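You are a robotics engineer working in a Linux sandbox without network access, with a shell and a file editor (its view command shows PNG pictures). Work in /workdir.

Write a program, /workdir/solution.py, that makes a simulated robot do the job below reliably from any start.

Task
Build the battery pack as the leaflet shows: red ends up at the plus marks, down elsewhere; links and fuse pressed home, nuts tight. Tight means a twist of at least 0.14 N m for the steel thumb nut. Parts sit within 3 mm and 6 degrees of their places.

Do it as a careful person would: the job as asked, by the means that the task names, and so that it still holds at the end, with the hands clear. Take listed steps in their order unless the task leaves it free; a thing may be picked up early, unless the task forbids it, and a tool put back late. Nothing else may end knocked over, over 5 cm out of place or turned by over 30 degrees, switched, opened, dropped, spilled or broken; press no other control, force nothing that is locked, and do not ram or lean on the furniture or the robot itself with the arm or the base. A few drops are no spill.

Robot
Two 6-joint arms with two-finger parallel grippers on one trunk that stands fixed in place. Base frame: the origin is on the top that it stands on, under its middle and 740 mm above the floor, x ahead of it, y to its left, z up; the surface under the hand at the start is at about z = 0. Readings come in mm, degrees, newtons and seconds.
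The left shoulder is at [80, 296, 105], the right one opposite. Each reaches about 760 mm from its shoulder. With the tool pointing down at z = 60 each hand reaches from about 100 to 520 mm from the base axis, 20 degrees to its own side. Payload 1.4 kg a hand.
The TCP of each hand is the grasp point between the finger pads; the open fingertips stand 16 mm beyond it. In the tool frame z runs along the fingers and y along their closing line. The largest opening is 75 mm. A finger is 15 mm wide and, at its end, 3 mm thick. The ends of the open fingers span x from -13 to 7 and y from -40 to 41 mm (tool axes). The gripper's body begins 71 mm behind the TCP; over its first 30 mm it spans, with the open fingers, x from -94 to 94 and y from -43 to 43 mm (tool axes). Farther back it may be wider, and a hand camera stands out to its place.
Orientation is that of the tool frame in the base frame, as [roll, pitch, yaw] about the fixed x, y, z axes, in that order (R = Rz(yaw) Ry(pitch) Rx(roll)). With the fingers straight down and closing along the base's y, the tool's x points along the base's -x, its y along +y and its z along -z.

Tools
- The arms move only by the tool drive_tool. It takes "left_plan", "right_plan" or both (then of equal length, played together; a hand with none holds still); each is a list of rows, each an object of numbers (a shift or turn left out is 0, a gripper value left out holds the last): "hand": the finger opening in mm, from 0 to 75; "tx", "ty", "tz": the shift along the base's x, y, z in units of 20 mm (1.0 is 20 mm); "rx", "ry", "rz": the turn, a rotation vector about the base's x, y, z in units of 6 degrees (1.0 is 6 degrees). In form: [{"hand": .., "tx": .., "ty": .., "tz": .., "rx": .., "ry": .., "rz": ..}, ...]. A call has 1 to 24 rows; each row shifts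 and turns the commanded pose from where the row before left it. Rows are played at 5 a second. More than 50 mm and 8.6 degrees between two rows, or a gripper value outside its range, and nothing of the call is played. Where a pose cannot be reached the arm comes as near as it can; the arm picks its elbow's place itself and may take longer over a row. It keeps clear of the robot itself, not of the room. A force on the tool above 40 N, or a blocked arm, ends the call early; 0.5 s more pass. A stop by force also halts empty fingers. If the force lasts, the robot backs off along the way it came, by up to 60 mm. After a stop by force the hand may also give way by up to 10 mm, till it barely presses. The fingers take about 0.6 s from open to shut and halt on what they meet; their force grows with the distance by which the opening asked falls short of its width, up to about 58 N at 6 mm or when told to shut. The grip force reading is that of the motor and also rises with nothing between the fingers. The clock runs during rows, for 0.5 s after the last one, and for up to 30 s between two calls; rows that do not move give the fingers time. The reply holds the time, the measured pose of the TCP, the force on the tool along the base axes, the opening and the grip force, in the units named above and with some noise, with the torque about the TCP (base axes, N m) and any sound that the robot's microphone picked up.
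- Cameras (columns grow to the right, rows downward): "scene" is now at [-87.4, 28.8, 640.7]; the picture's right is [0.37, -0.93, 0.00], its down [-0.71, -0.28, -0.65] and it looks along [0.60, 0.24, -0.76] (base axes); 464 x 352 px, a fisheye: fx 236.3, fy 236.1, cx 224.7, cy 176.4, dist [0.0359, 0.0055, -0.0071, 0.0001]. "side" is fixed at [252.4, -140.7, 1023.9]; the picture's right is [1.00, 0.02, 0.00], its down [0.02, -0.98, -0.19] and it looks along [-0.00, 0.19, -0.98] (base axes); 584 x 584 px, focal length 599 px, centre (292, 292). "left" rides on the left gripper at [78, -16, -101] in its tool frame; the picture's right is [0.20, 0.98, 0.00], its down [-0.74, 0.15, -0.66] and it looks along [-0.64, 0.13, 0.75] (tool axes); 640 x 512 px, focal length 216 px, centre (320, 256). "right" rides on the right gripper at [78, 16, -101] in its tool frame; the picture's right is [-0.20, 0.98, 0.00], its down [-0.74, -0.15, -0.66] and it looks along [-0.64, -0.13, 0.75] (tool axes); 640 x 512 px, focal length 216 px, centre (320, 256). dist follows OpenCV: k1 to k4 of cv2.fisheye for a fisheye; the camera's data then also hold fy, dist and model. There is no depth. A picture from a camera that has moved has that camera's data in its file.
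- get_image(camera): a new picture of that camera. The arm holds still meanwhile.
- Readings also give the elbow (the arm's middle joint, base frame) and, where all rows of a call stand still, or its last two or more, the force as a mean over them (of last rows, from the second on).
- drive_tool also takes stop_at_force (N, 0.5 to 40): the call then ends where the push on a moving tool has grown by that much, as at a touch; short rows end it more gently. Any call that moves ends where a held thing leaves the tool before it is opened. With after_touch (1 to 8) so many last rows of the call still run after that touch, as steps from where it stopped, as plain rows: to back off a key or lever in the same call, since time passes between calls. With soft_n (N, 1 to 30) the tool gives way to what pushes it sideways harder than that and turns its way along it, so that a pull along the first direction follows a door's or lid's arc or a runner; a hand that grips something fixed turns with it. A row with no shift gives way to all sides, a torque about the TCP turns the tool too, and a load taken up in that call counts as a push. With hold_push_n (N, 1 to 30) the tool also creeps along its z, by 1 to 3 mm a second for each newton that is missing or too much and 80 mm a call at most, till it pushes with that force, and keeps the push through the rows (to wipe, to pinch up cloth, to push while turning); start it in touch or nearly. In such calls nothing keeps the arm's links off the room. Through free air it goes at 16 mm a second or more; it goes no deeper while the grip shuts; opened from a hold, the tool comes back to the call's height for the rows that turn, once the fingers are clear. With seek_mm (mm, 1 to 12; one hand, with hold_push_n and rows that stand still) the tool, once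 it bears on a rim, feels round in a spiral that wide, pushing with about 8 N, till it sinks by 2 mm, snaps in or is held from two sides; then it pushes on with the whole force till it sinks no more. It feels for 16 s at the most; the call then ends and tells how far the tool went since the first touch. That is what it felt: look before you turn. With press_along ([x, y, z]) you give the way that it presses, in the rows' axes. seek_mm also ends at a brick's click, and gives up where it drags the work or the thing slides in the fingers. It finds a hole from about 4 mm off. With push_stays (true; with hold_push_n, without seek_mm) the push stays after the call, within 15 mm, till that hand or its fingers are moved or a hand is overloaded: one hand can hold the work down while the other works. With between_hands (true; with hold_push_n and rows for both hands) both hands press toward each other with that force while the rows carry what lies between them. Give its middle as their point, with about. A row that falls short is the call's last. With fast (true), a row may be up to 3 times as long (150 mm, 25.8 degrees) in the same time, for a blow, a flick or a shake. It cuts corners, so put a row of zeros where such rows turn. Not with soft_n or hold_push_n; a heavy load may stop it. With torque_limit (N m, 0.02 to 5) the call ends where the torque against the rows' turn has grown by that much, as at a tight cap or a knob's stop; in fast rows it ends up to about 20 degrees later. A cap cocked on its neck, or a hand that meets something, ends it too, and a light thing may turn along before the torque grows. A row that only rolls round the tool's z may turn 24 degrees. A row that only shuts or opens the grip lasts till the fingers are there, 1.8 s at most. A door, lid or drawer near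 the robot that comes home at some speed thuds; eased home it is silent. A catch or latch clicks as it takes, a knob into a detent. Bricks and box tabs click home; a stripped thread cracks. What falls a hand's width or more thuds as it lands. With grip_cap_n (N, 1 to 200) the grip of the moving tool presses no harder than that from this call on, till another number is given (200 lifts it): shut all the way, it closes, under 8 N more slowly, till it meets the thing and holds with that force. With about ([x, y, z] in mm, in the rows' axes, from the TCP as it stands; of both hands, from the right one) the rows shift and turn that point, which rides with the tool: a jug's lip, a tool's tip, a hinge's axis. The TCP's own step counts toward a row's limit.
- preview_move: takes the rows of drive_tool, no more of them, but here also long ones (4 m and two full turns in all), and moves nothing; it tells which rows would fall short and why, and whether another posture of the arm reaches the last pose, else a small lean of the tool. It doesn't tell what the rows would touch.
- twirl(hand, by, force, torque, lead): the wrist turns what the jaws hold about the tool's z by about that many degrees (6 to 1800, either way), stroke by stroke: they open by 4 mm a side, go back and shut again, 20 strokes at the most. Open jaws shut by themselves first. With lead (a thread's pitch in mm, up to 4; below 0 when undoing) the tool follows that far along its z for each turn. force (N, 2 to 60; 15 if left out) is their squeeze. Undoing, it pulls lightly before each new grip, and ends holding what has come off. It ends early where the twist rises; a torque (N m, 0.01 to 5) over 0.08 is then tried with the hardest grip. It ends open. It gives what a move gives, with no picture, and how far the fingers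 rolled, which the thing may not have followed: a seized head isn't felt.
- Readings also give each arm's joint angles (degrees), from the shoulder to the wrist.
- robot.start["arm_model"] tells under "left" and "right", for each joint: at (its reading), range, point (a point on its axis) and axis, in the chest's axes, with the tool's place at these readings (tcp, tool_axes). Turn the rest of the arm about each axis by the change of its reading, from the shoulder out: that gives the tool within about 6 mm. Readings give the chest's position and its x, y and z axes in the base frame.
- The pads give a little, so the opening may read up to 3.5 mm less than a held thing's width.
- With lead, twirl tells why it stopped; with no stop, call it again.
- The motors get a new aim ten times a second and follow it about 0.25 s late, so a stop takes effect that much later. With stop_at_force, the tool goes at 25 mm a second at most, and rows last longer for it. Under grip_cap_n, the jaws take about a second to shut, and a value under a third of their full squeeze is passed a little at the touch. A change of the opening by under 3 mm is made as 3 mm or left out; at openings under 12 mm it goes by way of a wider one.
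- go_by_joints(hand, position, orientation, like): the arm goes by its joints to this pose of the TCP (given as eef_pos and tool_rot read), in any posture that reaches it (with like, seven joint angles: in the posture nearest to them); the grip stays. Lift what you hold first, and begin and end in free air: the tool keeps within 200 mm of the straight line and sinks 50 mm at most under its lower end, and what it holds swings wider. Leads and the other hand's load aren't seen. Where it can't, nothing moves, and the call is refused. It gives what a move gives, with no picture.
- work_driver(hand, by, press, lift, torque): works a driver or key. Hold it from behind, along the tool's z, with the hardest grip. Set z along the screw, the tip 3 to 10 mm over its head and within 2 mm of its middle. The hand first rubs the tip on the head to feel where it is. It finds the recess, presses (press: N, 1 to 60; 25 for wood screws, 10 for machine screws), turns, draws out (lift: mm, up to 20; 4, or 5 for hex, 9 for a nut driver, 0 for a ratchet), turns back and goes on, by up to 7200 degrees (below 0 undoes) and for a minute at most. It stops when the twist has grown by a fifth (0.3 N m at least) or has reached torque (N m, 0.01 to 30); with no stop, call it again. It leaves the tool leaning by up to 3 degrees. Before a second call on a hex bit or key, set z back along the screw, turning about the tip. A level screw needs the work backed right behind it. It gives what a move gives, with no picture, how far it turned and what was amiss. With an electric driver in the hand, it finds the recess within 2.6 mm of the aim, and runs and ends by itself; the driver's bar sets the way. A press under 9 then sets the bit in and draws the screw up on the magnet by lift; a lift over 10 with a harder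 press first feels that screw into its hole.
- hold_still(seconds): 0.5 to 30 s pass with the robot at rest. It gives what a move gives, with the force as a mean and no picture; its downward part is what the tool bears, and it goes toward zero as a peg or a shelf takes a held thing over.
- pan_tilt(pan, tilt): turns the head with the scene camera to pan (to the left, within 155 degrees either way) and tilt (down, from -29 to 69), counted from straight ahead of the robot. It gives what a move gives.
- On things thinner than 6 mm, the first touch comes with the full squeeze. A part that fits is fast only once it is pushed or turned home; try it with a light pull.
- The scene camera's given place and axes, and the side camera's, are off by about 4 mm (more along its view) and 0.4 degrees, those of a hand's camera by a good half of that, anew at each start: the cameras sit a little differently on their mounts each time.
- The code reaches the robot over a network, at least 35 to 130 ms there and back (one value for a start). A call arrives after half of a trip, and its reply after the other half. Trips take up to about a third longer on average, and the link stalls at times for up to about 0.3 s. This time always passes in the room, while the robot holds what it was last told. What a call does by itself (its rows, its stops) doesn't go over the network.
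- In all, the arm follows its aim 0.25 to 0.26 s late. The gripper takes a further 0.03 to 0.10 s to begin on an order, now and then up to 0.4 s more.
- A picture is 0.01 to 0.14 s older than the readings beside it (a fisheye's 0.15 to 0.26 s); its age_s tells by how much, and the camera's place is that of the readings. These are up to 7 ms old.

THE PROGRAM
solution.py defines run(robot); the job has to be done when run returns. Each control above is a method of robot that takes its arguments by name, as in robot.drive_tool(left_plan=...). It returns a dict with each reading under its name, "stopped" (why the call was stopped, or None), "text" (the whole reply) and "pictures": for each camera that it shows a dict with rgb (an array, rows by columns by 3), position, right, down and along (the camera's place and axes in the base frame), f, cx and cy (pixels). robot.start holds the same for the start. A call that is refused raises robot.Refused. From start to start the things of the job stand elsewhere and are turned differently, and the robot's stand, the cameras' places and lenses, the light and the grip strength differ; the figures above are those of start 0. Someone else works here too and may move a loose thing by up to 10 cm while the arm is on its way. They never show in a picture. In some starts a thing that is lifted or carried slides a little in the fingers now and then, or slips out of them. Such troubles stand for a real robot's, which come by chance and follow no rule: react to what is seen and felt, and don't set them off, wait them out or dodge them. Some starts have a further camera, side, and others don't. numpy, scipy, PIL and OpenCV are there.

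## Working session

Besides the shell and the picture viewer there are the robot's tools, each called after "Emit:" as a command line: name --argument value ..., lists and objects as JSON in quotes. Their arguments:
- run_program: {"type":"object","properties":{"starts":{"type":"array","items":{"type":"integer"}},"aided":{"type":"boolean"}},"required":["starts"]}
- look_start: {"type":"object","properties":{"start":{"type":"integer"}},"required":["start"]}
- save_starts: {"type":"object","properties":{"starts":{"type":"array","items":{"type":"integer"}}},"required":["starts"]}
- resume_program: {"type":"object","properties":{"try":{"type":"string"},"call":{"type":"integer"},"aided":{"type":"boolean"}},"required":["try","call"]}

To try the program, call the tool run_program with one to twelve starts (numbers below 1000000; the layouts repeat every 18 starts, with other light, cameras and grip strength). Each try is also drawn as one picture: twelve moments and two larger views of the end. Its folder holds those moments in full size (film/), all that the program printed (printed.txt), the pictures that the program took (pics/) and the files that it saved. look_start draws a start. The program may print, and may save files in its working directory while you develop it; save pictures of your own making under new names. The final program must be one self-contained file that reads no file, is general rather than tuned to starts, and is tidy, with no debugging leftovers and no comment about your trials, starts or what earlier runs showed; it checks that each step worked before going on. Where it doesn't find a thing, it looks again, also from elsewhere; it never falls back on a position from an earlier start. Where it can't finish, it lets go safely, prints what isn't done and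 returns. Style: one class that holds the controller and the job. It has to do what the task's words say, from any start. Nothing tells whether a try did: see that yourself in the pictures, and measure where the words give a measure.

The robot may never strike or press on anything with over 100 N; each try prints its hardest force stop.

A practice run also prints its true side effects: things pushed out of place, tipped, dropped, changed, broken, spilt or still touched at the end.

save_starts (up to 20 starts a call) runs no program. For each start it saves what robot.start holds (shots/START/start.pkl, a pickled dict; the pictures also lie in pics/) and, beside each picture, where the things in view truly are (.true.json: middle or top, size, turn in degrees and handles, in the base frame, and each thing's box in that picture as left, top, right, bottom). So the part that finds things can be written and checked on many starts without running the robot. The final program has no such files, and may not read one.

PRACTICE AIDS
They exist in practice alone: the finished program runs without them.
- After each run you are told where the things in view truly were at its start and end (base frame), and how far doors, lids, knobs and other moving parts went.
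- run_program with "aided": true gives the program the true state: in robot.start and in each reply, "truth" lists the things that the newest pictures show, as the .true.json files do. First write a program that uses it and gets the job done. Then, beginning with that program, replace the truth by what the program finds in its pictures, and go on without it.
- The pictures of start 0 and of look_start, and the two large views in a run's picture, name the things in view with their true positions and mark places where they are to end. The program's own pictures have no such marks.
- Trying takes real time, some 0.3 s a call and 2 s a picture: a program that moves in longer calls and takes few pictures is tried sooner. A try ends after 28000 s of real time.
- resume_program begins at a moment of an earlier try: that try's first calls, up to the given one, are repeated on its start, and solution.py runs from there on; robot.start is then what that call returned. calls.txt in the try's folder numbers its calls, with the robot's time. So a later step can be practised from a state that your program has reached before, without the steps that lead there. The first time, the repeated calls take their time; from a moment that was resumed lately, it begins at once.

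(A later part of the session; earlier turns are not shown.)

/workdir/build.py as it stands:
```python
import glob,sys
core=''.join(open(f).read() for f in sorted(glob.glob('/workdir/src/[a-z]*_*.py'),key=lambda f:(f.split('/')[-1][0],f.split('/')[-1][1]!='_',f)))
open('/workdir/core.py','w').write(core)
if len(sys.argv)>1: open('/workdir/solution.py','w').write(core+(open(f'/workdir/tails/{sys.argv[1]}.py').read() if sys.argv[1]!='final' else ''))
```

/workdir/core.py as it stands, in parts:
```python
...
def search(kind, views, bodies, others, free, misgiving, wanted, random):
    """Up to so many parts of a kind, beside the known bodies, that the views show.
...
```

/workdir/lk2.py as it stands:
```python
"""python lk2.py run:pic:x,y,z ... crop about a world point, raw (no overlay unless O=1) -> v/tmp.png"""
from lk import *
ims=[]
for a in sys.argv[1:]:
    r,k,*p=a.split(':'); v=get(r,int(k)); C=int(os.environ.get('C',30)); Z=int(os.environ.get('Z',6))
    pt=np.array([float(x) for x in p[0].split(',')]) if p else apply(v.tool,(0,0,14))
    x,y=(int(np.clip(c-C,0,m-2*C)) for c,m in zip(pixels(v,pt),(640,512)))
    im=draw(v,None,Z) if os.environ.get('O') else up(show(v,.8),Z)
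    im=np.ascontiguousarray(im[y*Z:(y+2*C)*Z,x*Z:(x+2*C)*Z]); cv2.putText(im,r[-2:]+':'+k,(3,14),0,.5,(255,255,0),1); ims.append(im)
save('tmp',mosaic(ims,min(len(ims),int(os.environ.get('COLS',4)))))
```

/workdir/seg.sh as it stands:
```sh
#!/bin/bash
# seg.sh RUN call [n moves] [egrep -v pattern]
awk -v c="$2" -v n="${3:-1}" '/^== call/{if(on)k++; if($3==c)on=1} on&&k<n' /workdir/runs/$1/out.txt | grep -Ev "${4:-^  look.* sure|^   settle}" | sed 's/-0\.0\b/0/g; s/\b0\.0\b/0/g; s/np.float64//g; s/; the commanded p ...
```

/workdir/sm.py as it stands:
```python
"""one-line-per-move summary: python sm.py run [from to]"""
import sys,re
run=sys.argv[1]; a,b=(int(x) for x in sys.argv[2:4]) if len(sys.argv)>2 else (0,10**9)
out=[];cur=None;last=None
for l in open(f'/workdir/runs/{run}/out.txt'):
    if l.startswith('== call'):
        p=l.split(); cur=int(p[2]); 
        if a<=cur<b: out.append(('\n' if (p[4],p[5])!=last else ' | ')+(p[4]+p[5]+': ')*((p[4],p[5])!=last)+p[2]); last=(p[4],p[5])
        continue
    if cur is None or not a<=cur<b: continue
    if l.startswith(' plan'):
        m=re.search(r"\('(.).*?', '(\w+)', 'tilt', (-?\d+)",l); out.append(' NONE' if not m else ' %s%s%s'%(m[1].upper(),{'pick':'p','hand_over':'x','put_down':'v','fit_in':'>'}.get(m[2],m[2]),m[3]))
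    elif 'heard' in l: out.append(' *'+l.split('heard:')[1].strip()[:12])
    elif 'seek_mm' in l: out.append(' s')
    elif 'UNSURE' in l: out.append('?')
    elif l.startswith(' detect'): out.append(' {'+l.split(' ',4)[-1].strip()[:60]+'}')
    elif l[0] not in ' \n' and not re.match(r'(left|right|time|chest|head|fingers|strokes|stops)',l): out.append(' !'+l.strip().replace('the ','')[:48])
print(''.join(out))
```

View /workdir/v/tmp.png

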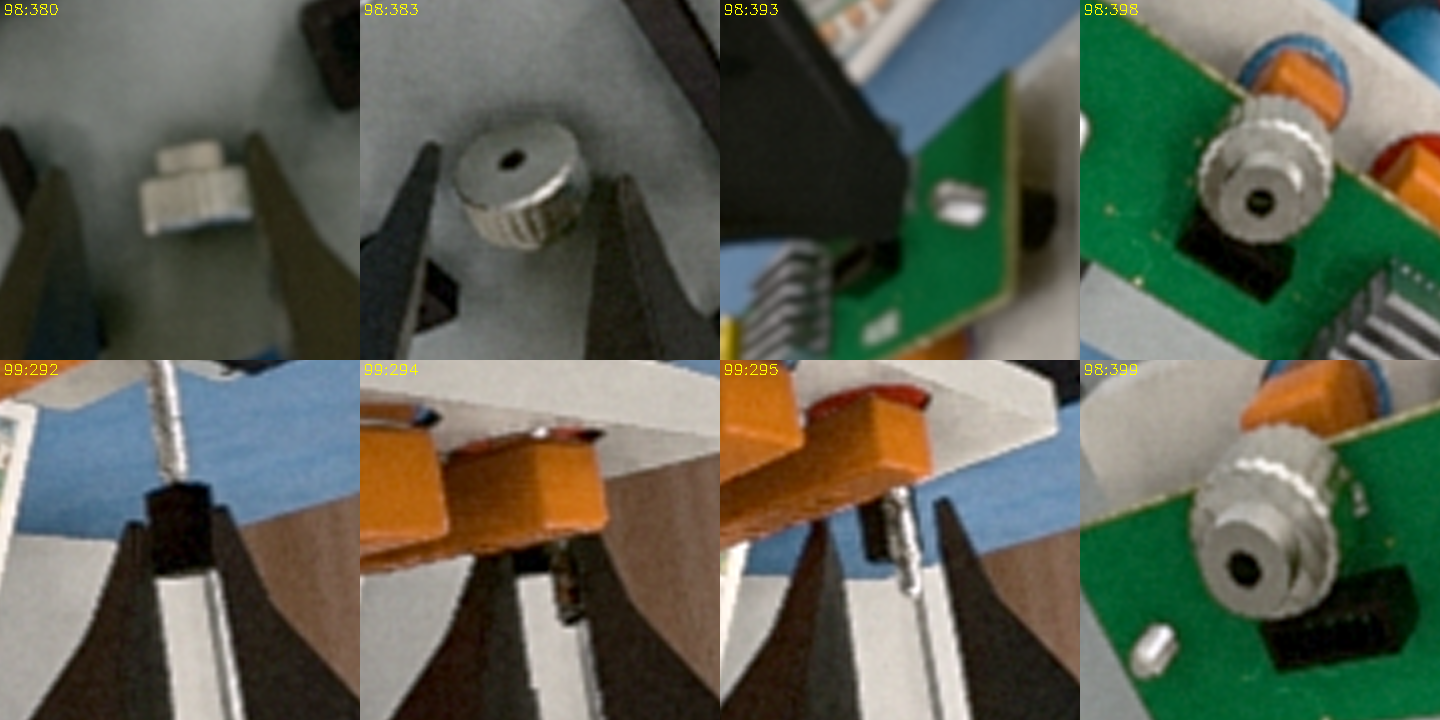

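```bash
cd /workdir && for k in 90 93; do echo "=== $k"; python sm.py 030_start$k | sed -n '/^link4/,$p' | cut -c1-900; done; grep -n "weak" -A14 build.py | head -40
```

```text
=== 90
link4: 739 Rp10??? | 752 Rx48 | 774 L>20 s
link0: 800 *snap
link3: 822 Rp10 | 840 Rx41 | 865 L>20 s
link0: 891 *snap
link2: 909 Rp-10 | 927 Rx80 | 952 L>0 s
link0: 983 *snap
link1: 1004 Rp-30 | 1022 Rx-46 | 1044 L>10 s
link0: 1080 *snap
spacer2: 1094 Rp20???? | 1112 R>20 s
spacer1: 1127 Rp45 | 1143 R>44 s
board1: 1170 Rp14 !Trying anew: right hand did not get through: sto | 1173 Lp16 | 1194 Lv20 | 1203 Rp20 | 1216 R>20
nut2: 1239 Lp10 | 1258 L>10
nut0: 1294
nut1: 1381 Rp10 | 1394 R>10
nut0: 1459
fuse1: 1539 Lp35 | 1558 Lx56 | 1578 R>20 s !Trying anew: fuse does not sit in its place. {1s fu[-1 -41 111]0.62t} | 1638 Rp22 | 1660 R>18 s !Trying anew: fuse does not sit in its place. {1s fu[-2 -40 123]0.64t} | 1729 Lp41 !Trying anew: fuse is not where it was. {1s fu[-0 -39 112]0.61t} | 1750 Lp19 | 1763 L>20 s
fuse0: 1799 !Trying anew: fuse does not sit in its place. {1s fu[-1 -40 111]0.63t}
fuse1: 1857 Rp17 | 1870 R>17 s s s !Trying anew: fuse does not sit in its place. {1s fu[2 -33 119]0.52t} | 1978 Rp55 !Trying anew: fuse is not where it was. {1s fu[2 -35 122]0.53t} {2s fu[2 -33 124]0.53t}? {2s fu[1 -36 113]0.63t} | 2062 Lp41 | 2078 L>20 s s
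fuse0: 2146 | 2192 !Not done: fuse.
=== 93
link4: 519 Rp-6????? | 536 Rv-10 | 548 Lp0 | 562 Lx-50 | 581 R>10 s
link0: 598 *snap
link3: 612 Rp45 | 629 Rv45 | 639 Lp10 | 662 Lx-39 | 685 R>10 s
link0: 704 *snap
link2: 724 Rp-10 | 740 Rv-5 | 754 Lp0 | 778 Lx-54 | 799 R>20 s !Trying anew: link does not sit in its place. {2s li[-3 41 97]0.90t} | 822 Lp47 | 842 Lv5 !Trying anew: link did not stay as it was put.
link0: 862 !Trying anew: link does not sit in its place. {1s} {1s li[-197 250 8]0.92}
link2: 939 Rp10 | 960 R>10 s
link0: 999 *snap
link1: 1016 Rp2 | 1028 Rv1 | 1036 Lp0 | 1050 Lx-63 | 1076 R>10
link0: 1113 !Trying anew: link does not sit in its place. {2s li[-1 35 98]0.84t}
link1: 1164 Lp30 | 1184 Lv-40 | 1199 Lp20 | 1215 Lx-49 | 1238 R>10 s
link0: 1264
spacer2: 1310 Rp20 | 1329 R>20
spacer1: 1361 Rp20????? | 1379 R>20
board1: 1433 Rp18??? | 1449 Rv46? | 1465 Rp20????? | 1481 R>20
nut2: 1507 Rp10 | 1521 R>10
nut0: 1564 *snap
nut1: 1656 Rp20????? | 1673 Rv20 | 1682 Rp10 | 1695 R>10
nut0: 1753
fuse1: 1835 Rp0 | 1853 Rv0 | 1863 Lp10 | 1879 Lx-46 | 1895 R>20 s
fuse0: 1932 !Trying anew: fuse does not sit in its place. {1s} {2s fu[2 -40 119]0.53t}
fuse1: 2001 Lp44 !Trying anew: fuse is not where it was. {1s} {2s} {2s fu[7 -41 107]0.40t} | 2087 Rp54 | 2102 Rv5 !Trying anew: fuse is not in right hand.?? {1s}? {3s}?? {2s} | 2177?? {2s} !Trying anew: a fuse had to be looked for again. | 2222? {2s} !Trying anew: a fuse had to be looked for again. | 2269?? {2s} !Trying anew: a fuse had to be looked for again. | 2315? {2s} !Trying anew: a fuse had to be looked for again. | 2360?? {2s} !Trying anew: a fuse had to be looked for again. | 2406?? {2s} !Trying anew: a fuse had to be looked for again. | 2453??? {2s} !Trying anew: a fuse had to be looked for again. | 2497??? {2s} !Trying anew: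 a fuse had to be looked for again. | 2541? {1s} !Trying anew: a fuse had to be looked for again. !Not done: links; fuse.
```

```bash
cd /workdir && W=230 ./seg.sh 030_start90 1143 2 XXX; W=200 ./seg.sh 030_start93 2001 3 | head -50
```

```text
== call 1143 t=1654 spacer 1 cpu 262
plan 0.2s ('right', 'fit_in', 'tilt', 44, '[-5.0 63.3 99.9]', 'cost 1.4', False)
look 340 r sure 0.95/138 [-0.8 0.6 0.4 0 0.1 -0.2] tcp [-4.8 64.9 136.2]
load e0.99/19 o0.87 slip [0 0 0 0 0 0] w10.2 at [0.1 73.4 118.2] z [0 0.7] yaw 60.2 ERR [-0.9 -1.5 0.2]
look 341 l sure 0.82/248 [0.1 -1.1 -1.0 0.2 0.2 0] tcp [-2.3 134.7 126.2]
look 342 r sure 0.95/138 [0.1 0.1 0.3 0 0.1 -0.1] tcp [-4.8 64.9 136.3]
look 343 l sure 0.83/247 [0 0 0 0 0 0] tcp [-2.3 134.7 126.1]
load2 e0.97/32 o0.85 slip [-1.0 0 1.5 0 -0.9 0] w10.2 at [1.1 75.1 118.0] z [-0.4 -0.1] yaw 60.2 ERR [0.1 0.1 0]
settle 6 [1.0 3.1 10.9] -> [0.3 -0.4 0.2] 0.2deg
look 344 r sure 0.92/143 [0.8 0.9 0.5 0.1 0.2 -0.2] tcp [-6.4 61.7 124.7]
look 345 l sure 0.82/243 [0.1 -0.2 0.4 0.1 0.2 0.1] tcp [-2.4 134.7 126.1]
load2 e0.86/37 o0.76 slip [0 0 0.1 0 0 0] w10.2 at [-0.5 71.9 106.3] z [-0.1 0.1] yaw 60.0 ERR [0.5 -0.1 0.3]
look 346 r sure 0.92/141 [-0.3 0.5 -0.4 0 0 -0.1] tcp [-6.3 61.2 121.4]
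look 347 l sure 0.82/243 [0.1 -0.2 0.4 0.1 0.2 0.1] tcp [-2.4 134.7 126.2]
load2 e0.95/37 o0.77 slip [0 0 0 0 0 0] w10.2 at [-0.4 71.4 103.0] z [0 0.2] yaw 59.9 ERR [0.6 0.4 0]
[1161 drive_tool] the right tool went since the first touch: [-1.7, -0.8, -1.6]
drive 1161 {'hold_push_n': 5, 'seek_mm': 2.5} None 18.9s went [-4.6 0.1 -24.7] F [-0.6 -3.8 11.1] w10.2 g58
look 348 r sure 0.86/164 [-2.6 -3.3 -1.2 0.5 -0.5 0.1] tcp [-7.8 60.4 99.7]
look 349 l sure 0.82/230 [0.1 -0.2 0.3 0.1 0.2 0.1] tcp [-2.4 134.8 126.3]
load2 e0.80/25 o0.47 slip [0 0 0.1 0 0 0] w10.2 at [0.2 72.3 83.0] z [-6.1 -5.7] yaw 59.2 ERR [0.5 -0.4 0]
drive 1164 {'hold_push_n': 5} None 3.2s went [0 0 0.7] F [0.1 -2.5 7.1] w10.2 g58
look 350 r sure 0.87/162 [0.5 0.2 0.6 0 0.2 -0.2] tcp [-7.8 60.6 99.6]
look 351 l sure 0.82/230 [0.1 -0.2 0.3 0.1 0.2 0] tcp [-2.4 134.7 126.3]
load2 e0.88/24 o0.46 slip [0 0 0 0 0 0] w10.2 at [0.1 72.4 82.9] z [-5.8 -5.5] yaw 58.8 ERR [0.4 -0.2 -0.2]
drive 1167 {} 17.0 2.1s went [-2.5 -0.7 -2.0] F [1.7 0.9 6.7] w17.4 g0
LAG 31 held back
look 352 r sure 0.86/206 [0.7 2.4 0.4 -0.3 0.2 -0.1] tcp [-28.0 51.4 104.1]
standing 1 right spacer e0.63/19 o0.77 [-0.1 0.1 0.1] 0.1deg ERR [0 0 0]
== call 1170 t=1697 board 1 cpu 265
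plan 1.2s ('right', 'pick', 'tilt', 14, '[81.4 -81.6 36.8]', 'cost 7.1', 'w25')
[1172 drive_tool] stopped in row 11 (right hand): the force on the tool passed its limit at 56 N (the readings are from after the stop)
[1173 drive_tool] stopped in row 7 (right hand): the force on the tool passed its limit at 44 N (the readings are from after the stop)
Trying anew: the right hand did not get through: stopped in row 7 (right hand): the force on the tool passed its limit at 44 N (the readings are from after the stop).
== call 2001 t=2756 fuse 1 cpu 299
plan 0.1s ('left', 'pick', 'tilt', 44, '[2.1 -33.8 124.4]', 'cost 10.1', 'w5')
sight fuse OK e0.61/71 o0.46 moved [0 0 0] 1.0deg 
sight fuse OK e0.48/70 o0.08 BAD moved [0 0 0] 0.5deg 
sight fuse NO e0.31/67 o0.05 BAD moved [1.0 0 0.1] 0.3deg 
Trying anew: the fuse is not where it was.
standing 3  fuse e0.35/173 o0.71 FAR [0.2 -0.4 4.8] 1.3deg 
detect 3 views 1s 
detect 11 views 2s 
detect 31 views 2s fu[7 -41 107]0.40t
== call 2087 t=2936 fuse 1 cpu 314
plan 3.0s ('right', 'pick', 'tilt', 54, '[-6.1 -37.6 123.2]', 'cost 4.6', 'w19 awkward')
sight fuse OK e0.41/77 o0.77 moved [0.2 0.4 0.1] 0.2deg 
sight fuse OK e0.46/76 o0.22 BAD moved [-0.2 -0.4 0.1] 0.0deg 
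sight fuse OK e0.51/73 o0.29 moved [0 -0.2 0.2] 0.2deg 
drive 2099 {} 0 1.3s went [0.4 1.6 0.5] F [-1.9 -2.4 -0.2] w18.2 g54
load e0.40/35 o0.36 FAR slip [-0.7 0 -0.7 0 -0.2 0] w18.2 at [7.1 -38.8 108.4] z [-41.8 10.1] yaw 77.8 
LAG 13 None
load e0.52/44 o0.20 FAR BAD slip [0 0 0 0 0 0] w18.2 at [-0.3 -36.4 127.9] z [-39.9 9.3] yaw 78.8 
== call 2102 t=2954 fuse 1 cpu 319
plan 0.3s ('right', 'put_down', 'tilt', 5, '[-210.0 90.0 28.9]', 'cost inf', False)
[2103 drive_tool] stopped in row 15 (right hand): the held thing left the tool
Trying anew: the fuse is not in the right hand.
look 610 r UNSURE 0.34/360 [-0.2 0 -0.1 0 0 0] tcp [-88.3 71.4 87.9]
look 612 r UNSURE 0.50/183 [-0.3 -0.2 -0.3 0.1 -0.1 0] tcp [-112.5 77.5 94.5]
standing 3 WRONG fuse e0.28/62 o0.00 BAD [0.1 0 0.7] 0.0deg 
detect 3 views 1s 
look 620 r UNSURE 0.35/277 [-0.3 0.1 -0.2 0 -0.1 0] tcp [-92.7 62.0 107.3]
detect 11 views 3s 
look 634 r UNSURE 0.73/25 [0 0 -0.1 0 0 0] tcp [183.2 -371.2 125.7]
look 640 r UNSURE 0.48/199 [0.1 0.1 -0.2 0 0 0] tcp [124.5 -25.0 119.8]
detect 31 views 2s 
```

```bash
cd /workdir && cat > /tmp/a.py <<'E'
import re,glob,collections,numpy as np
D=collections.defaultdict(list)
for f in glob.glob('/workdir/runs/02[5-9]*/out.txt')+glob.glob('/workdir/runs/03*/out.txt'):
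    for seg in open(f).read().split('== call')[1:]:
        m=re.search(r"'fit_in', 'tilt', (-?\d+)",seg)
        if not m: continue
        kind=seg.split()[2]; seg=seg.split('standing')[0].split('roll (')[0]
        zs=[np.hypot(float(a),float(b)) for a,b in re.findall(r' z \[(\S+) (\S+)\]',seg)]
        tc=[np.array(list(map(float,x.split()))) for x in re.findall(r' %s \S+ .*tcp \[(.*?)\]'%re.search(r"\('(.)",seg)[1],seg)]
        if len(tc)<2 or kind=='nut': continue
        d=tc[-1]-tc[-2]
        D[kind,int(round(int(m[1])/10)*10)].append((zs[-1],'seek_mm' in seg,np.hypot(*d[:2]),d[2]))
for k,v in sorted(D.items()):
    v=np.array(v,float); print(k,len(v),'bend %.1f max %.1f'%(np.median(v[:,0]),v[:,0].max()),'seek %d'%v[:,1].sum(),'swing %.1f max %.1f'%(np.median(v[:,2]),v[:,2].max()),'rise %.0f min %.0f'%(np.median(v[:,3]),v[:,3].min()))
E
python /tmp/a.py; grep -c "held back" runs/030*/out.txt | tr '\n' ' '; grep -h -B1 "held back" runs/030*/out.txt | cut -c1-120 | head -30
```

```text
runs/030_start100/out.txt:0 runs/030_start101/out.txt:0 runs/030_start102/out.txt:0 runs/030_start107/out.txt:0 runs/030_start74/out.txt:2 runs/030_start76/out.txt:0 runs/030_start90/out.txt:1 runs/030_start93/out.txt:1 runs/030_start96/out.txt:0 runs/030_start97/out.txt:1 runs/030_start98/out.txt:0 runs/030_start99/out.txt:1    [3 drive_tool] left hand out of reach, approached as far as the arm can: row 2 (row 2: joint 4 at its end (1 is at th
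   LAG 62 held back
--
   [1044 drive_tool] left hand out of reach, approached as far as the arm can: row 23 (row 23: the arm can't take that p
   LAG 489 held back
--
   drive 1167 {} 17.0 2.1s went [-2.5 -0.7 -2.0] F [1.7 0.9 6.7] w17.4 g0
   LAG 31 held back
--
   drive 1141 {'hold_push_n': 3} None 1.4s went [1.5 -2.5 1.1] F [-2.0 3.8 6.5] w0.0 g41
   LAG 35 held back
--
   [3 drive_tool] left hand out of reach, approached as far as the arm can: row 2 (row 2: joint 4 at its end (1 is at th
   LAG 90 held back
--
   drive 880 {} 17.0 1.6s went [-0.9 -2.5 -2.8] F [-0.3 0.5 5.3] w16.8 g0
   LAG 29 held backTraceback (most recent call last):
  File "/tmp/a.py", line 12, in <module>
    D[kind,int(round(int(m[1])/10)*10)].append((zs[-1],'seek_mm' in seg,np.hypot(*d[:2]),d[2]))
                                                ~~^^^^
IndexError: list index out of range
```

```bash
cd /workdir && sed -i "s/if len(tc)<2 or kind=='nut'/if len(tc)<2 or not zs or kind=='nut'/" /tmp/a.py; python /tmp/a.py; grep -h -B4 -A4 "held back" runs/030_start74/out.txt | cut -c1-420
```

```text
('board', -20) 1 bend 0.4 max 0.4 seek 0 swing 2.2 max 2.2 rise 28 min 28
('board', -10) 1 bend 1.1 max 1.1 seek 0 swing 1.4 max 1.4 rise 26 min 26
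('board', 10) 8 bend 0.3 max 1.1 seek 0 swing 0.9 max 2.3 rise 29 min 25
('board', 20) 21 bend 0.4 max 0.8 seek 1 swing 1.1 max 6.3 rise 29 min 22
('board', 30) 3 bend 0.9 max 0.9 seek 0 swing 1.0 max 1.8 rise 26 min 25
('cell', -40) 4 bend 2.4 max 3.0 seek 1 swing 1.5 max 8.1 rise 15 min 12
('cell', -30) 1 bend 2.9 max 2.9 seek 0 swing 2.0 max 2.0 rise 20 min 20
('cell', -10) 2 bend 1.2 max 1.2 seek 0 swing 1.1 max 1.5 rise 27 min 26
('cell', 10) 62 bend 0.4 max 0.9 seek 7 swing 0.9 max 4.7 rise 26 min 21
('cell', 20) 169 bend 0.5 max 7.8 seek 20 swing 1.1 max 41.2 rise 26 min 20
('cell', 30) 8 bend 0.8 max 2.0 seek 3 swing 2.8 max 10.6 rise 22 min 16
('cell', 40) 40 bend 1.3 max 7.6 seek 5 swing 1.7 max 8.0 rise 26 min 0
('fuse', -20) 1 bend 1.8 max 1.8 seek 1 swing 4.3 max 4.3 rise 27 min 27
('fuse', 10) 1 bend 0.2 max 0.2 seek 0 swing 0.7 max 0.7 rise 33 min 33
('fuse', 20) 36 bend 1.2 max 5.8 seek 15 swing 1.4 max 13.5 rise 27 min 0
('holder', 10) 37 bend 0.4 max 0.9 seek 0 swing 0.9 max 2.6 rise 27 min 24
('holder', 20) 2 bend 0.5 max 0.6 seek 0 swing 1.3 max 2.3 rise 26 min 24
('link', -10) 1 bend 2.7 max 2.7 seek 1 swing 1.3 max 1.3 rise 28 min 28
('link', 0) 5 bend 0.7 max 0.9 seek 2 swing 1.9 max 3.2 rise 29 min -1
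('link', 10) 91 bend 0.7 max 3.5 seek 16 swing 0.9 max 11.8 rise 27 min -0
('link', 20) 53 bend 0.8 max 3.0 seek 10 swing 1.1 max 3.6 rise 27 min -0
('spacer', -10) 1 bend 0.9 max 0.9 seek 0 swing 1.3 max 1.3 rise 29 min 29
('spacer', 10) 12 bend 0.3 max 0.4 seek 0 swing 1.2 max 1.6 rise 28 min 27
('spacer', 20) 50 bend 0.3 max 2.3 seek 7 swing 1.5 max 7.6 rise 29 min -0
('spacer', 40) 10 bend 1.1 max 8.0 seek 5 swing 1.2 max 22.2 rise 24 min 4
   [3 drive_tool] left hand out of reach, approached as far as the arm can: row 2 (row 2: joint 4 at its end (1 is at the shoulder); short by 11.0 mm and 0.0 degrees)
   LAG 62 held back
 detect 20 views 49s ho[-92 0 18]0.89 bo[80 0 18]0.84 ce[136 199 0]0.84 ce[93 211 10]0.84 ce[-127 228 10]0.82 ce[-121 142 10]0.81 ce[-138 276 0]0.80 ce[26 132 10]0.76 ce[133 162 0]0.75 ce[29 289 0]0.74 li[-55 -129 16]0.84 li[38 -323 6]0.81 li[-144 -304 6]0.77 li[-228 -103 6]0.75 fu[-17 -281 7]0.78t sp[138 41 0]0.84 sp[71 110 10]0.72 nu[37 -200 10]0.87
== call 52 t=100 cell 4 cpu 56
 plan 6.6s ('right', 'pick', 'tilt', 20, '[-121.4 140.1 68.8]', 'cost 1.8', 'w18')
  look 22 r sure 0.87/205 [0.2 0.5 0.4 0.1 0.2 -0.2] tcp [-117.7 138.8 102.5]
--
  look 338 l sure 0.79/289 [0.5 0.3 0.9 -0.1 0.2 -0.2] tcp [29.9 190.6 126.9]
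  look 339 l sure 0.83/451 [0.4 -0.0 -0.3 -0.0 0.2 0.0] tcp [56.2 95.9 145.3]
  look 340 l sure 0.81/312 [-0.3 0.0 0.8 -0.1 0.2 0.1] tcp [92.5 166.0 126.3]
   [1044 drive_tool] left hand out of reach, approached as far as the arm can: row 23 (row 23: the arm can't take that pose from this posture; short by 8.0 mm and 1.0 degrees)
   LAG 489 held back
  look 341 r sure 0.87/263 [-0.3 -0.7 -0.3 0.1 -0.0 0.1] tcp [-46.9 -268.6 114.5]
  look 342 r sure 0.87/86 [-0.6 -0.2 0.5 -0.0 -0.0 -0.0] tcp [-128.2 -381.9 117.2]
  look 343 r sure 0.87/373 [-0.2 -0.2 0.5 -0.0 -0.1 -0.1] tcp [-151.7 -122.2 114.6]
  look 344 r sure 0.93/221 [0.5 0.5 -0.4 0.0 0.0 -0.1] tcp [55.5 -223.5 113.1]
```

```bash
cd /workdir && grep -h "standing 1" runs/02[5-9]*/out.txt runs/030*/out.txt | awk '{print $3,($3=="right"||$3=="WRONG")?$4:""}' | sort | uniq -c; grep "standing 1  " runs/02[5-9]*/out.txt runs/030*/out.txt | grep -v "start9[03]" | sed 's/runs.//; s/.out.txt: *standing 1//' | cut -c1-130; echo; grep "standing [23]" runs/02[5-9]*/out.txt runs/030*/out.txt | grep -v "start9[03]" | grep -v "WRONG\| right" | sed 's/runs.//; s/.out.txt: *standing//' | cut -c1-130 | head -30
```

```text
      2 WRONG fuse
      5 WRONG link
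      2 WRONG nut
      1 WRONG spacer
      1 cell 
      6 fuse 
      5 link 
      2 nut 
     22 right board
    187 right cell
     21 right fuse
     27 right holder
     99 right link
     37 right nut
     45 right spacer
      1 spacer 
027_start72  nut e0.44/80 o0.74 [0.1 -0.1 -0.1] 0.1deg 
027_start72  fuse e0.43/69 o0.40 [0.1 -0.0 0.1] 0.1deg 
027_start75  link e0.48/82 o0.85 [-0.0 -0.2 0.0] 0.1deg ERR [-0.0 1.0 -5.1]
027_start78  link e0.15/74 o0.74 FAR [0.0 0.0 2.2] 0.4deg ERR [1.0 2.0 -7.1]
030_start107  nut e0.38/82 o0.51 [0.1 -0.0 -0.0] 0.1deg 
030_start98  cell e0.43/17 o0.12 BAD [0.0 0.0 0.0] 0.0deg ERR [0.0 1.0 -0.3]
030_start98  link e0.45/89 o0.82 FAR [0.0 0.0 6.3] 0.2deg ERR [0.0 1.0 -7.1]
030_start99  spacer e0.11/24 o0.15 BAD [0.0 0.0 0.3] 0.0deg ERR [-6.0 -5.0 0.0]

027_start67 3  cell e0.00/0 o0.00 BAD [0.0 0.0 0.0] 0.0deg 
027_start67 3  cell e0.00/0 o0.00 BAD [0.0 0.0 0.0] 0.0deg 
027_start71 3  spacer e0.00/0 o0.00 BAD [0.0 0.0 0.0] 0.0deg 
027_start71 3  spacer e0.62/19 o0.05 FAR BAD [-0.1 0.5 -0.6] 1.3deg ERR [0.0 0.0 -4.0]
027_start71 3  spacer e0.99/9 o0.27 FAR BAD [0.0 0.1 4.6] 0.1deg ERR [0.0 0.0 -4.0]
027_start71 3  spacer e0.62/88 o0.03 FAR BAD [0.2 -0.2 4.5] 1.0deg ERR [0.0 0.0 -4.0]
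027_start71 3  spacer e0.56/94 o0.17 FAR BAD [-0.2 -0.1 4.2] 0.8deg ERR [-1.0 0.0 -4.0]
030_start102 3  fuse e0.00/0 o0.00 BAD [0.0 0.0 0.0] 0.0deg 
030_start76 3  nut e0.00/0 o0.00 BAD [0.0 0.0 0.0] 0.0deg 
030_start96 3  link e0.15/19 o0.00 BAD [-0.0 0.0 0.1] 0.0deg 
030_start96 3  link e0.25/34 o0.01 BAD [-0.0 0.0 0.5] 0.0deg 
030_start98 3  link e0.39/236 o0.74 FAR [0.1 0.1 3.2] 0.5deg ERR [0.0 1.0 -7.1]
030_start99 3  link e0.27/22 o0.02 FAR BAD [0.0 -0.0 -1.7] 0.1deg 
030_start99 3  link e0.00/0 o0.00 BAD [0.0 0.0 0.0] 0.0deg 
030_start99 3  link e0.00/0 o0.00 BAD [0.0 0.0 0.0] 0.0deg 
030_start99 3  link e0.00/0 o0.00 BAD [0.0 0.0 0.0] 0.0deg 
```

```bash
cd /workdir && for k in 74 76 96 97 98 99 100 101 102 107; do echo "=== $k"; python sm.py 030_start$k | grep "!Try" | cut -c1-330; done
```

```text
=== 74
link1: 820 Rp-26 !Trying anew: right hand missed link. {1s li[-225 -108 7]0.81} | 844 Rp-29 !Trying anew: right hand missed link. {3s} {4s} {7s} | 928? {4s} !Trying anew: a link had to be looked for again. | 974? {4s} !Trying anew: a link had to be looked for again. | 1020? {8s} !Trying anew: a link had to be looked for again. |
=== 76
spacer1: 845 Rp40 !Trying anew: right hand missed spacer. {1s sp[135 57 6]0.90} | 867 NONE !Trying anew: no way to handle spacer. {1s sp[129 44 6]0.82}? {1s sp[131 49 0]0.80}? {1s sp[131 49 0]0.80} | 935 Lp40 | 950 L>39 s
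nut1: 1151 Rp25???? !Trying anew: nut is not in right hand.? {1s nu[114 -176 10]0.65} | 1176 Rp28????? | 1196 Rv25 | 1212 Lp50 | 1228 Lv-40 | 1237 Lp10 | 1250 L>10
=== 96
cell1: 475 {1s ce[116 112 9]0.74} !Trying anew: a cell had to be looked for again. | 524 Rp30??? | 540 Rx-27 | 560 L>35 s
link2: 779 Rp-20 !Trying anew: link is not where it was. {1s li[-182 -202 6]0.87} | 789 Rp20 | 810 Rv20 | 819 Lp10 | 833 Lx-56 | 851 R>10 *snap
=== 97
cell1: 516 Lp-10 !Trying anew: no clear way for left hand. | 517 Lp35 | 532 Lx-90 | 551 R>20
=== 98
cell2: 311 Lp0 | 332 Lx-46 !Trying anew: no clear way for left hand. | 332 Lx-59 | 356 R>35
link4: 539 Rp0 | 557 Rx-45 | 582 L>10 !Trying anew: link does not sit in its place. {2s li[0 42 89]0.86t} | 616 Lp5 | 636 L>20 *snap
nut1: 1212 Lp0 | 1227 Lv0 | 1238 Rp50 | 1255 Rv-40 | 1271 Lp10 | 1298 L>10 !Trying anew: nut does not sit in its place. {1s} {10s}??? {12s} | 1409?? {9s} !Trying anew: a nut had to be looked for again. | 1454?? {11s} !Trying anew: a nut had to be looked for again. | 1501?? {11s} !Trying anew: a nut had to be looked for again. | 
=== 99
link4: 511 Rp-10 !Trying anew: link is not where it was. {1s li[-289 -140 7]0.87t} | 526 Rp20 | 542 Rx58 | 560 L>10 *snap
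=== 100
=== 101
link1: 756 Rp-10 !Trying anew: link is not where it was. {2s li[-342 -264 5]0.81t} | 768 Rp-9 | 784 Rv-2 | 797 Rp0 | 813 Rx-43 | 833 L>9 *snap
nut1: 1289 Rp20??? !Trying anew: way to nut is blocked. | 1305 Lp-20 | 1322 Lv-21 | 1331 Lp10 | 1346 L>10
=== 102
fuse1: 1324 Rp21 !Trying anew: right hand missed fuse.? {2s fu[53 -281 3]0.69} | 1348 Rp0 | 1362 Rv0 | 1377 Lp10 | 1394 Lx-52 | 1418 R>20 *snap !The battery pack is built.
=== 107
```

```bash
cd /workdir && W=170 ./seg.sh 030_start98 582 1; W=170 ./seg.sh 030_start76 845 2 | head -30; W=170 ./seg.sh 030_start102 1324 1 | head -14;  W=170 ./seg.sh 030_start98 1238 2
```

```text
== call 582 t=791 link 4 cpu 131
plan 0.1s ('left', 'fit_in', 'tilt', 10, '[-1.3 42.0 100.8]', 'cost 0', False)
load e0.83/37 o0.82 slip [0 0 0 0 0 0] w11.8 at [-1.2 41.3 111.3] z [-0.4 0.3] yaw 0.5 ERR [0.8 0.3 -1.8]
load e0.67/43 o0.82 slip [0 0 0 0 0 0] w11.8 at [0.5 41.6 91.7] z [0.1 -0.1] yaw -0.4 ERR [0.5 0.6 -1.4]
load e0.65/42 o0.82 slip [0 0 0 0 0 0] w11.8 at [-0.3 42.1 92.4] z [0 -0.1] yaw -0.4 ERR [0.7 1.1 -1.7]
load e0.79/42 o0.83 slip [0 0 0 0 0 0] w11.8 at [-2.1 42.9 88.1] z [-0.2 0.3] yaw -0.3 ERR [0.9 0.9 -2.0]
drive 596 {'hold_push_n': 21} None 2.5s went [0 -0.2 -1.5] F [1.3 0 21.4] w11.8 g54
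drive 597 {'hold_push_n': 3} None 1.4s went [0.5 -0.2 1.1] F [-3.6 0.5 4.6] w11.8 g54
load e0.64/39 o0.83 slip [0 0 0 0 0 0] w11.8 at [-1.3 42.8 87.4] z [-0.4 0.5] yaw -0.2 ERR [1.7 0.8 -2.7]
drive 599 {'hold_push_n': 21} None 2.7s went [-0.5 0.2 -0.9] F [0.7 -0.3 21.4] w11.8 g54
drive 600 {'hold_push_n': 3} None 1.4s went [0.6 -0.2 0.8] F [-2.5 0.9 6.0] w11.8 g54
load e0.62/38 o0.85 slip [0 0 0 0 0 0] w11.8 at [-1.2 42.8 87.3] z [-0.5 0.6] yaw -0.2 ERR [1.8 0.8 -2.8]
drive 602 {'hold_push_n': 30} None 2.7s went [-1.7 0.3 -6.6] F [0.8 0.1 27.6] w12.1 g54
drive 603 {'hold_push_n': 3} None 1.4s went [2.4 -0.5 6.0] F [-2.9 0.8 4.0] w12.1 g54
load e0.67/37 o0.83 FAR slip [0 0 -0.7 0 4.0 0] w12.1 at [-1.3 42.7 87.1] z [3.3 0.6] yaw -0.2 ERR [0.7 0.7 -2.0]
drive 605 {'hold_push_n': 30} None 2.7s went [-2.0 1.4 -5.7] F [0.4 -0.6 29.9] w12.1 g53
drive 606 {'hold_push_n': 3} None 1.4s went [1.9 -1.0 5.9] F [-2.6 1.5 4.9] w12.1 g54
load e0.67/38 o0.83 slip [0 0 0 0 0 0] w12.1 at [-1.3 42.7 87.0] z [3.3 0.6] yaw -0.2 ERR [0.8 0.7 -2.1]
drive 608 {} 18.8 1.7s went [0 0.1 -2.2] F [-1.4 0.9 -0.7] w18.9 g0
standing 1  link e0.45/89 o0.82 FAR [0 0 6.3] 0.2deg ERR [0 1.0 -7.1]
Trying anew: the link does not sit in its place.
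standing 3  link e0.39/236 o0.74 FAR [0.1 0.1 3.2] 0.5deg ERR [0 1.0 -7.1]
standing 3 WRONG link e0.09/217 o0.06 BAD [0 -0.1 -0.1] 0.1deg 
standing 3 WRONG link e0.08/218 o0.01 BAD [0 0 0.1] 0.0deg 
standing 3 WRONG link e0.09/209 o0.00 BAD [0 0 0.1] 0.1deg 
detect 3 views 2s li[0 42 89]0.86t
== call 845 t=1060 spacer 1 cpu 151
plan 0.2s ('right', 'pick', 'tilt', 40, '[127.8 32.5 19.7]', 'cost 3.4', 'w11')
sight spacer OK e0.88/56 o0.84 moved [-0.2 -0.6 0] 0.0deg ERR [-0.3 -0.5 0.1]
sight spacer OK e0.90/56 o0.85 moved [0 -0.5 0] 0.0deg ERR [-0.3 -1.0 0]
sight spacer OK e0.89/54 o0.80 moved [-0.3 -0.2 0] 0.0deg ERR [-0.6 -1.3 0]
drive 858 {} 0 0.9s went [0 -0.3 -0.4] F [0.5 -0.2 -0.9] w0.0 g41
drive 859 {} 20.0 1.0s went [0.2 -0.1 0.5] F [-0.8 -0.4 -2.3] w20.0 g0
Trying anew: the right hand missed the spacer.
standing 3 WRONG spacer e0.01/87 o0.00 BAD [0 0 0] 0.0deg 
detect 3 views 1s sp[135 57 6]0.90
== call 867 t=1088 spacer 1 cpu 154
plan 2.4s None
Trying anew: no way to handle the spacer.
standing 3 WRONG spacer e0.02/92 o0.00 BAD [0 0 0.2] 0.0deg 
detect 3 views 1s sp[129 44 6]0.82
look 278 l UNSURE 0.95/32 [-0.1 0.1 0.3 0 0 0] tcp [105.2 -11.3 114.5]
detect 11 views 1s sp[131 49 0]0.80
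look 303 r UNSURE 0.96/4 [0.2 0 -0.3 0 0 0] tcp [142.2 -356.6 110.3]
detect 31 views 1s sp[131 49 0]0.80
== call 1324 t=1856 fuse 1 cpu 237
plan 2.1s ('right', 'pick', 'tilt', 21, '[54.1 -282.5 22.6]', 'cost 10.9', 'w19')
sight fuse OK e0.39/81 o0.60 FAR moved [-0.1 -2.3 -0.1] 0.5deg 
sight fuse OK e0.46/87 o0.61 FAR moved [-0.2 -3.0 -0.1] 0.3deg 
sight fuse OK e0.32/83 o0.19 BAD moved [-0.1 -0.4 -0.2] 0.6deg 
drive 1339 {} 0 1.3s went [0.8 -0.6 -0.3] F [3.4 -0.9 0.1] w0.0 g46
drive 1340 {} 27.6 0.9s went [-0.8 -0.9 0.1] F [-3.0 0.7 -0.4] w28.0 g0
Trying anew: the right hand missed the fuse.
look 365 r UNSURE 0.71/35 [-0.1 -0.2 0.1 0 0 0] tcp [85.2 -314.8 42.1]
standing 3  fuse e0.00/0 o0.00 BAD [0 0 0] 0.0deg 
detect 3 views 2s fu[53 -281 3]0.69
== call 1238 t=1628 nut 1 cpu 208
plan 0.2s ('right', 'pick', 'tilt', 50, '[-97.3 -9.5 26.3]', 'cost 9.7', 'w19')
sight nut OK e0.11/56 o0.40 BAD moved [-0.3 -0.2 0] 0.0deg 
sight nut OK e0.21/75 o0.45 BAD moved [0.4 -0.4 0] 0.4deg 
sight nut OK e0.30/65 o0.46 moved [0.3 -0.2 0] 0.1deg 
drive 1252 {} 0 1.2s went [0.7 1.0 0.9] F [-0.7 -2.8 0.8] w19.2 g54
load e0.28/42 o0.38 BAD slip [0 0 0 0 0 0] w19.2 at [-85.5 4.5 19.2] z [-36.5 -44.2] yaw -30.4 
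load e0.15/45 o0.37 BAD slip [0 0 0 0 0 0] w19.2 at [-85.2 4.6 47.4] z [-36.5 -44.2] yaw 58.0 
== call 1255 t=1652 nut 1 cpu 209
plan 0.2s ('right', 'put_down', 'tilt', -40, '[-97.0 -88.1 29.3]', 'cost 7.6', 'w19')
load e0.09/49 o0.40 BAD slip [0 0 0 0 0 0] w19.2 at [-91.5 -90.0 44.5] z [0.3 -0.2] yaw 165.0 ERR [-1.4 0.9 -0.5]
load2 e0.29/116 o0.52 FAR slip [3.6 0 3.2 0 1.3 0] w19.2 at [-86.6 -91.4 44.4] z [-1.0 0.1] yaw 165.0 ERR [3.3 -0.3 -0.6]
load2 e0.36/119 o0.52 slip [0 0 0 0 0 0] w19.2 at [-89.3 -89.8 13.9] z [0.4 -0.1] yaw 164.9 
drive 1269 {} 28.0 1.4s went [0 0 0] F [-0.1 -0.7 1.3] w28.2 g0
sight nut OK e0.23/78 o0.53 moved [-0.2 0.7 0] 0.0deg ERR [3.8 2.7 -3.0]
```

```bash
cd /workdir && cat > /tmp/a.py <<'E'
import re,glob,collections,numpy as np
n=0
for f in sorted(glob.glob('/workdir/runs/02[5-9]*/out.txt')+glob.glob('/workdir/runs/03*/out.txt')):
    for seg in open(f).read().split('== call')[1:]:
        m=re.search(r"'pick', 'tilt', (-?\d+)",seg)
        if not m: continue
        S=re.findall(r'   sight (\w+) (OK|NO) e([\d.]+)/(\d+) o([\d.]+)(.*?) moved',seg)
        if not S: continue
        n+=1
        M=[round((float(s[2])+float(s[4]))/2,2) for s in S]
        t=re.search('Trying anew: (.*)',seg)
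        if M[0]<0.56 or t and S[0][1]=='OK': print(f.split('/')[-2],seg.split()[0],S[0][0],m[1],M,[s[3] for s in S],S[0][1],t and t[1][:40])
print(n)
E
python /tmp/a.py; grep -A12 "== call 845" runs/030_start76/out.txt | cut -c1-130
```

```text
025_start54 276 cell 20 [0.54, 0.57, 0.54] ['108', '103', '108'] OK None
025_start54 515 cell 20 [0.47, 0.52, 0.56] ['117', '118', '116'] OK None
025_start54 707 link -30 [0.54, 0.57, 0.41] ['71', '49', '79'] OK None
025_start56 680 link 38 [0.53] ['86'] OK the way to the link is blocked.
025_start56 690 link 25 [0.66] ['86'] OK the way to the link is blocked.
025_start56 829 spacer 58 [0.73, 0.69] ['33', '33'] OK the spacer lies a little elsewhere.
025_start56 838 spacer -43 [0.47, 0.47] ['0', '0'] OK the way to the spacer is blocked.
025_start56 846 spacer -35 [0.43, 0.32, 0.48] ['0', '0', '0'] OK the right hand missed the spacer.
025_start56 1310 fuse 22 [0.53, 0.47, 0.34] ['92', '93', '87'] OK the right hand missed the fuse.
025_start56 1329 fuse -3 [0.74, 0.79] ['64', '61'] OK the way to the fuse is blocked.
025_start57 537 link -10 [0.0] ['99'] NO the link is not where it was.
025_start58 578 link 0 [0.1] ['87'] NO the link is not where it was.
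025_start58 892 nut 10 [0.84, 0.5, 0.49] ['83', '89', '89'] OK the right hand missed the nut.
025_start59 320 cell 40 [0.78, 0.77] ['123', '119'] OK the way to the cell is blocked.
025_start59 329 cell 40 [0.83] ['122'] OK the way to the cell is blocked.
025_start60 567 cell 30 [0.52, 0.43, 0.44] ['108', '105', '100'] OK None
025_start60 1284 nut 20 [0.75, 0.71] ['90', '88'] OK the way to the nut is blocked.
025_start61 1211 fuse 5 [0.81, 0.82, 0.68] ['88', '68', '73'] OK the right hand missed the fuse.
025_start62 539 cell 10 [0.82, 0.84, 0.8] ['118', '117', '119'] OK the cell is not in the left hand.
025_start62 563 cell 10 [0.47, 0.47, 0.45] ['119', '108', '101'] OK None
025_start62 1422 fuse 32 [0.61, 0.5, 0.24] ['66', '65', '62'] OK the right hand missed the fuse.
025_start66 515 link 20 [0.78] ['92'] OK the way to the link is blocked.
025_start66 904 nut 10 [0.49, 0.52, 0.49] ['83', '89', '88'] OK the right hand missed the nut.
025_start66 1197 fuse 22 [0.6, 0.39, 0.17] ['78', '84', '87'] OK the fuse is not where it was.
026_start80 417 fuse 20 [0.29, 0.16] ['87', '87'] OK the fuse is not where it was.
026_start81 561 fuse 21 [0.54, 0.56, 0.07] ['84', '82', '84'] OK the fuse is not where it was.
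026_start81 585 fuse 10 [0.69, 0.32, 0.18] ['71', '69', '65'] OK the fuse is not where it was.
026_start81 601 fuse -17 [0.51, 0.28, 0.48] ['63', '64', '62'] OK None
027_start55 649 link -20 [0.0] ['89'] NO the link is not where it was.
027_start67 379 cell 30 [0.0] ['128'] NO the cell is not where it was.
027_start67 415 cell 35 [0.56, 0.45, 0.23] ['124', '119', '95'] OK the cell is not where it was.
027_start67 429 cell 39 [0.53, 0.46, 0.45] ['137', '129', '90'] OK None
027_start67 876 spacer 20 [0.8, 0.79, 0.78] ['54', '52', '51'] OK the way to the spacer is blocked.
027_start68 871 nut 0 [0.51, 0.45, 0.4] ['84', '83', '82'] OK None
027_start70 611 link -10 [0.0] ['99'] NO the link is not where it was.
027_start71 901 spacer 41 [0.92, 0.41] ['1', '0'] OK the way to the spacer is blocked.
027_start71 909 spacer -26 [0.53, 0.46] ['18', '23'] OK the way to the spacer is blocked.
027_start71 922 spacer 36 [0.47, 0.46, 0.46] ['0', '0', '0'] OK the right hand missed the spacer.
027_start71 1374 spacer -36 [0.51, 0.35, 0.46] ['30', '14', '31'] OK the left hand missed the spacer.
027_start71 1396 spacer -21 [0.3, 0.24, 0.38] ['22', '22', '25'] OK the right hand missed the spacer.
027_start71 1447 spacer 30 [0.62, 0.66, 0.62] ['38', '37', '37'] OK the left hand missed the spacer.
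027_start72 802 link -30 [0.0] ['84'] NO the link is not where it was.
027_start74 879 spacer 59 [0.71] ['6'] OK the way to the spacer is blocked.
027_start74 886 spacer 56 [0.63] ['7'] OK the way to the spacer is blocked.
027_start74 890 spacer 60 [0.87] ['11'] OK the way to the spacer is blocked.
027_start74 894 spacer 56 [0.57, 0.74] ['14', '13'] OK the way to the spacer is blocked.
027_start74 901 spacer 60 [0.64] ['10'] OK the way to the spacer is blocked.
027_start74 905 spacer 51 [0.62] ['17'] OK the way to the spacer is blocked.
027_start74 909 spacer 58 [0.87] ['22'] OK the way to the spacer is blocked.
027_start74 913 spacer 59 [0.67] ['23'] OK the way to the spacer is blocked.
027_start74 918 spacer 60 [0.84] ['12'] OK the way to the spacer is blocked.
027_start74 923 spacer 58 [0.81] ['16'] OK the way to the spacer is blocked.
027_start74 929 spacer 54 [0.69, 0.6] ['17', '14'] OK the way to the spacer is blocked.
027_start74 938 spacer 58 [0.65, 0.92] ['18', '18'] OK the way to the spacer is blocked.
027_start74 945 spacer 61 [0.8] ['8'] OK the way to the spacer is blocked.
027_start74 950 spacer 60 [0.91, 0.74] ['17', '3'] OK the way to the spacer is blocked.
027_start75 1005 board -10 [0.0] ['192'] NO the board is not where it was.
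027_start77 343 cell 40 [0.81] ['117'] OK the way to the cell is blocked.
027_start77 354 cell 40 [0.82, 0.81] ['123', '120'] OK the way to the cell is blocked.
027_start77 444 cell 45 [0.76, 0.46] ['108', '107'] OK the way to the cell is blocked.
027_start78 174 cell 20 [0.9] ['119'] OK the way to the cell is blocked.
027_start78 603 link 10 [0.04] ['95'] NO the link is not where it was.
030_start101 756 link -10 [0.0] ['98'] NO the link is not where it was.
030_start101 1289 nut 20 [0.69, 0.68, 0.69] ['91', '88', '88'] OK the way to the nut is blocked.
030_start102 1324 fuse 21 [0.49, 0.54, 0.26] ['81', '87', '83'] OK the right hand missed the fuse.
030_start107 1201 fuse 10 [0.53, 0.52, 0.3] ['87', '87', '87'] OK None
030_start74 820 link -26 [0.93, 0.93, 0.93] ['89', '93', '98'] OK the right hand missed the link.
030_start74 844 link -29 [0.93, 0.94, 0.93] ['84', '83', '84'] OK the right hand missed the link.
030_start76 845 spacer 40 [0.86, 0.88, 0.84] ['56', '56', '54'] OK the right hand missed the spacer.
030_start76 1151 nut 25 [0.69, 0.74, 0.67] ['68', '61', '57'] OK the nut is not in the right hand.
030_start90 644 holder 10 [0.84, 0.81, 0.79] ['388', '389', '387'] OK the holder is not in the left hand.
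030_start90 1729 fuse 41 [0.52, 0.26, 0.15] ['77', '78', '67'] OK the fuse is not where it was.
030_start90 1978 fuse 55 [0.45, 0.21] ['76', '64'] OK the fuse is not where it was.
030_start93 2001 fuse 44 [0.54, 0.28, 0.18] ['71', '70', '67'] OK the fuse is not where it was.
030_start96 779 link -20 [0.0] ['98'] NO the link is not where it was.
030_start98 1238 nut 50 [0.26, 0.33, 0.38] ['56', '75', '65'] OK None
030_start98 1271 nut 10 [0.47, 0.45, 0.48] ['83', '88', '89'] OK None
030_start99 511 link -10 [0.0] ['97'] NO the link is not where it was.
864
== call 845 t=1060 spacer 1 cpu 151
 plan 0.2s ('right', 'pick', 'tilt', 40, '[127.8 32.5 19.7]', 'cost 3.4', 'w11')
  look 268 r sure 0.80/224 [-0.3 -0.5 -0.6 0.1 -0.0 0.1] tcp [125.8 32.9 54.7]
   sight spacer OK e0.88/56 o0.84 moved [-0.2 -0.6 -0.0] 0.0deg ERR [-0.3 -0.5 0.1]
   settle 1 [-1.7 1.0 21.1] -> [0.0 -0.2 0.7] 0.5deg
  look 269 r sure 0.84/188 [-0.5 1.4 0.4 -0.2 0.0 -0.1] tcp [126.4 32.7 34.3]
   sight spacer OK e0.90/56 o0.85 moved [0.0 -0.5 -0.0] 0.0deg ERR [-0.3 -1.0 0.0]
   settle 6 [-1.2 1.3 14.7] -> [0.7 1.1 0.7] 0.2deg
  look 270 r sure 0.73/114 [1.4 -1.5 0.4 -0.0 -0.0 0.1] tcp [129.5 31.3 19.0]
   sight spacer OK e0.89/54 o0.80 moved [-0.3 -0.2 -0.0] 0.0deg ERR [-0.6 -1.3 0.0]
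   settle 1 [2.2 0.1 -0.5] -> [-0.2 -0.0 0.2] 0.1deg
   drive 858 {} 0.0 0.9s went [-0.0 -0.3 -0.4] F [0.5 -0.2 -0.9] w0.0 g41
   drive 859 {} 20.0 1.0s went [0.2 -0.1 0.5] F [-0.8 -0.4 -2.3] w20.0 g0
```

```bash
cd /workdir && C=45 Z=4 COLS=4 python lk2.py 030_start76:269 030_start76:270 030_start76:271:131,45,7 030_start76:272:131,45,7
```

```text
(no output)
```

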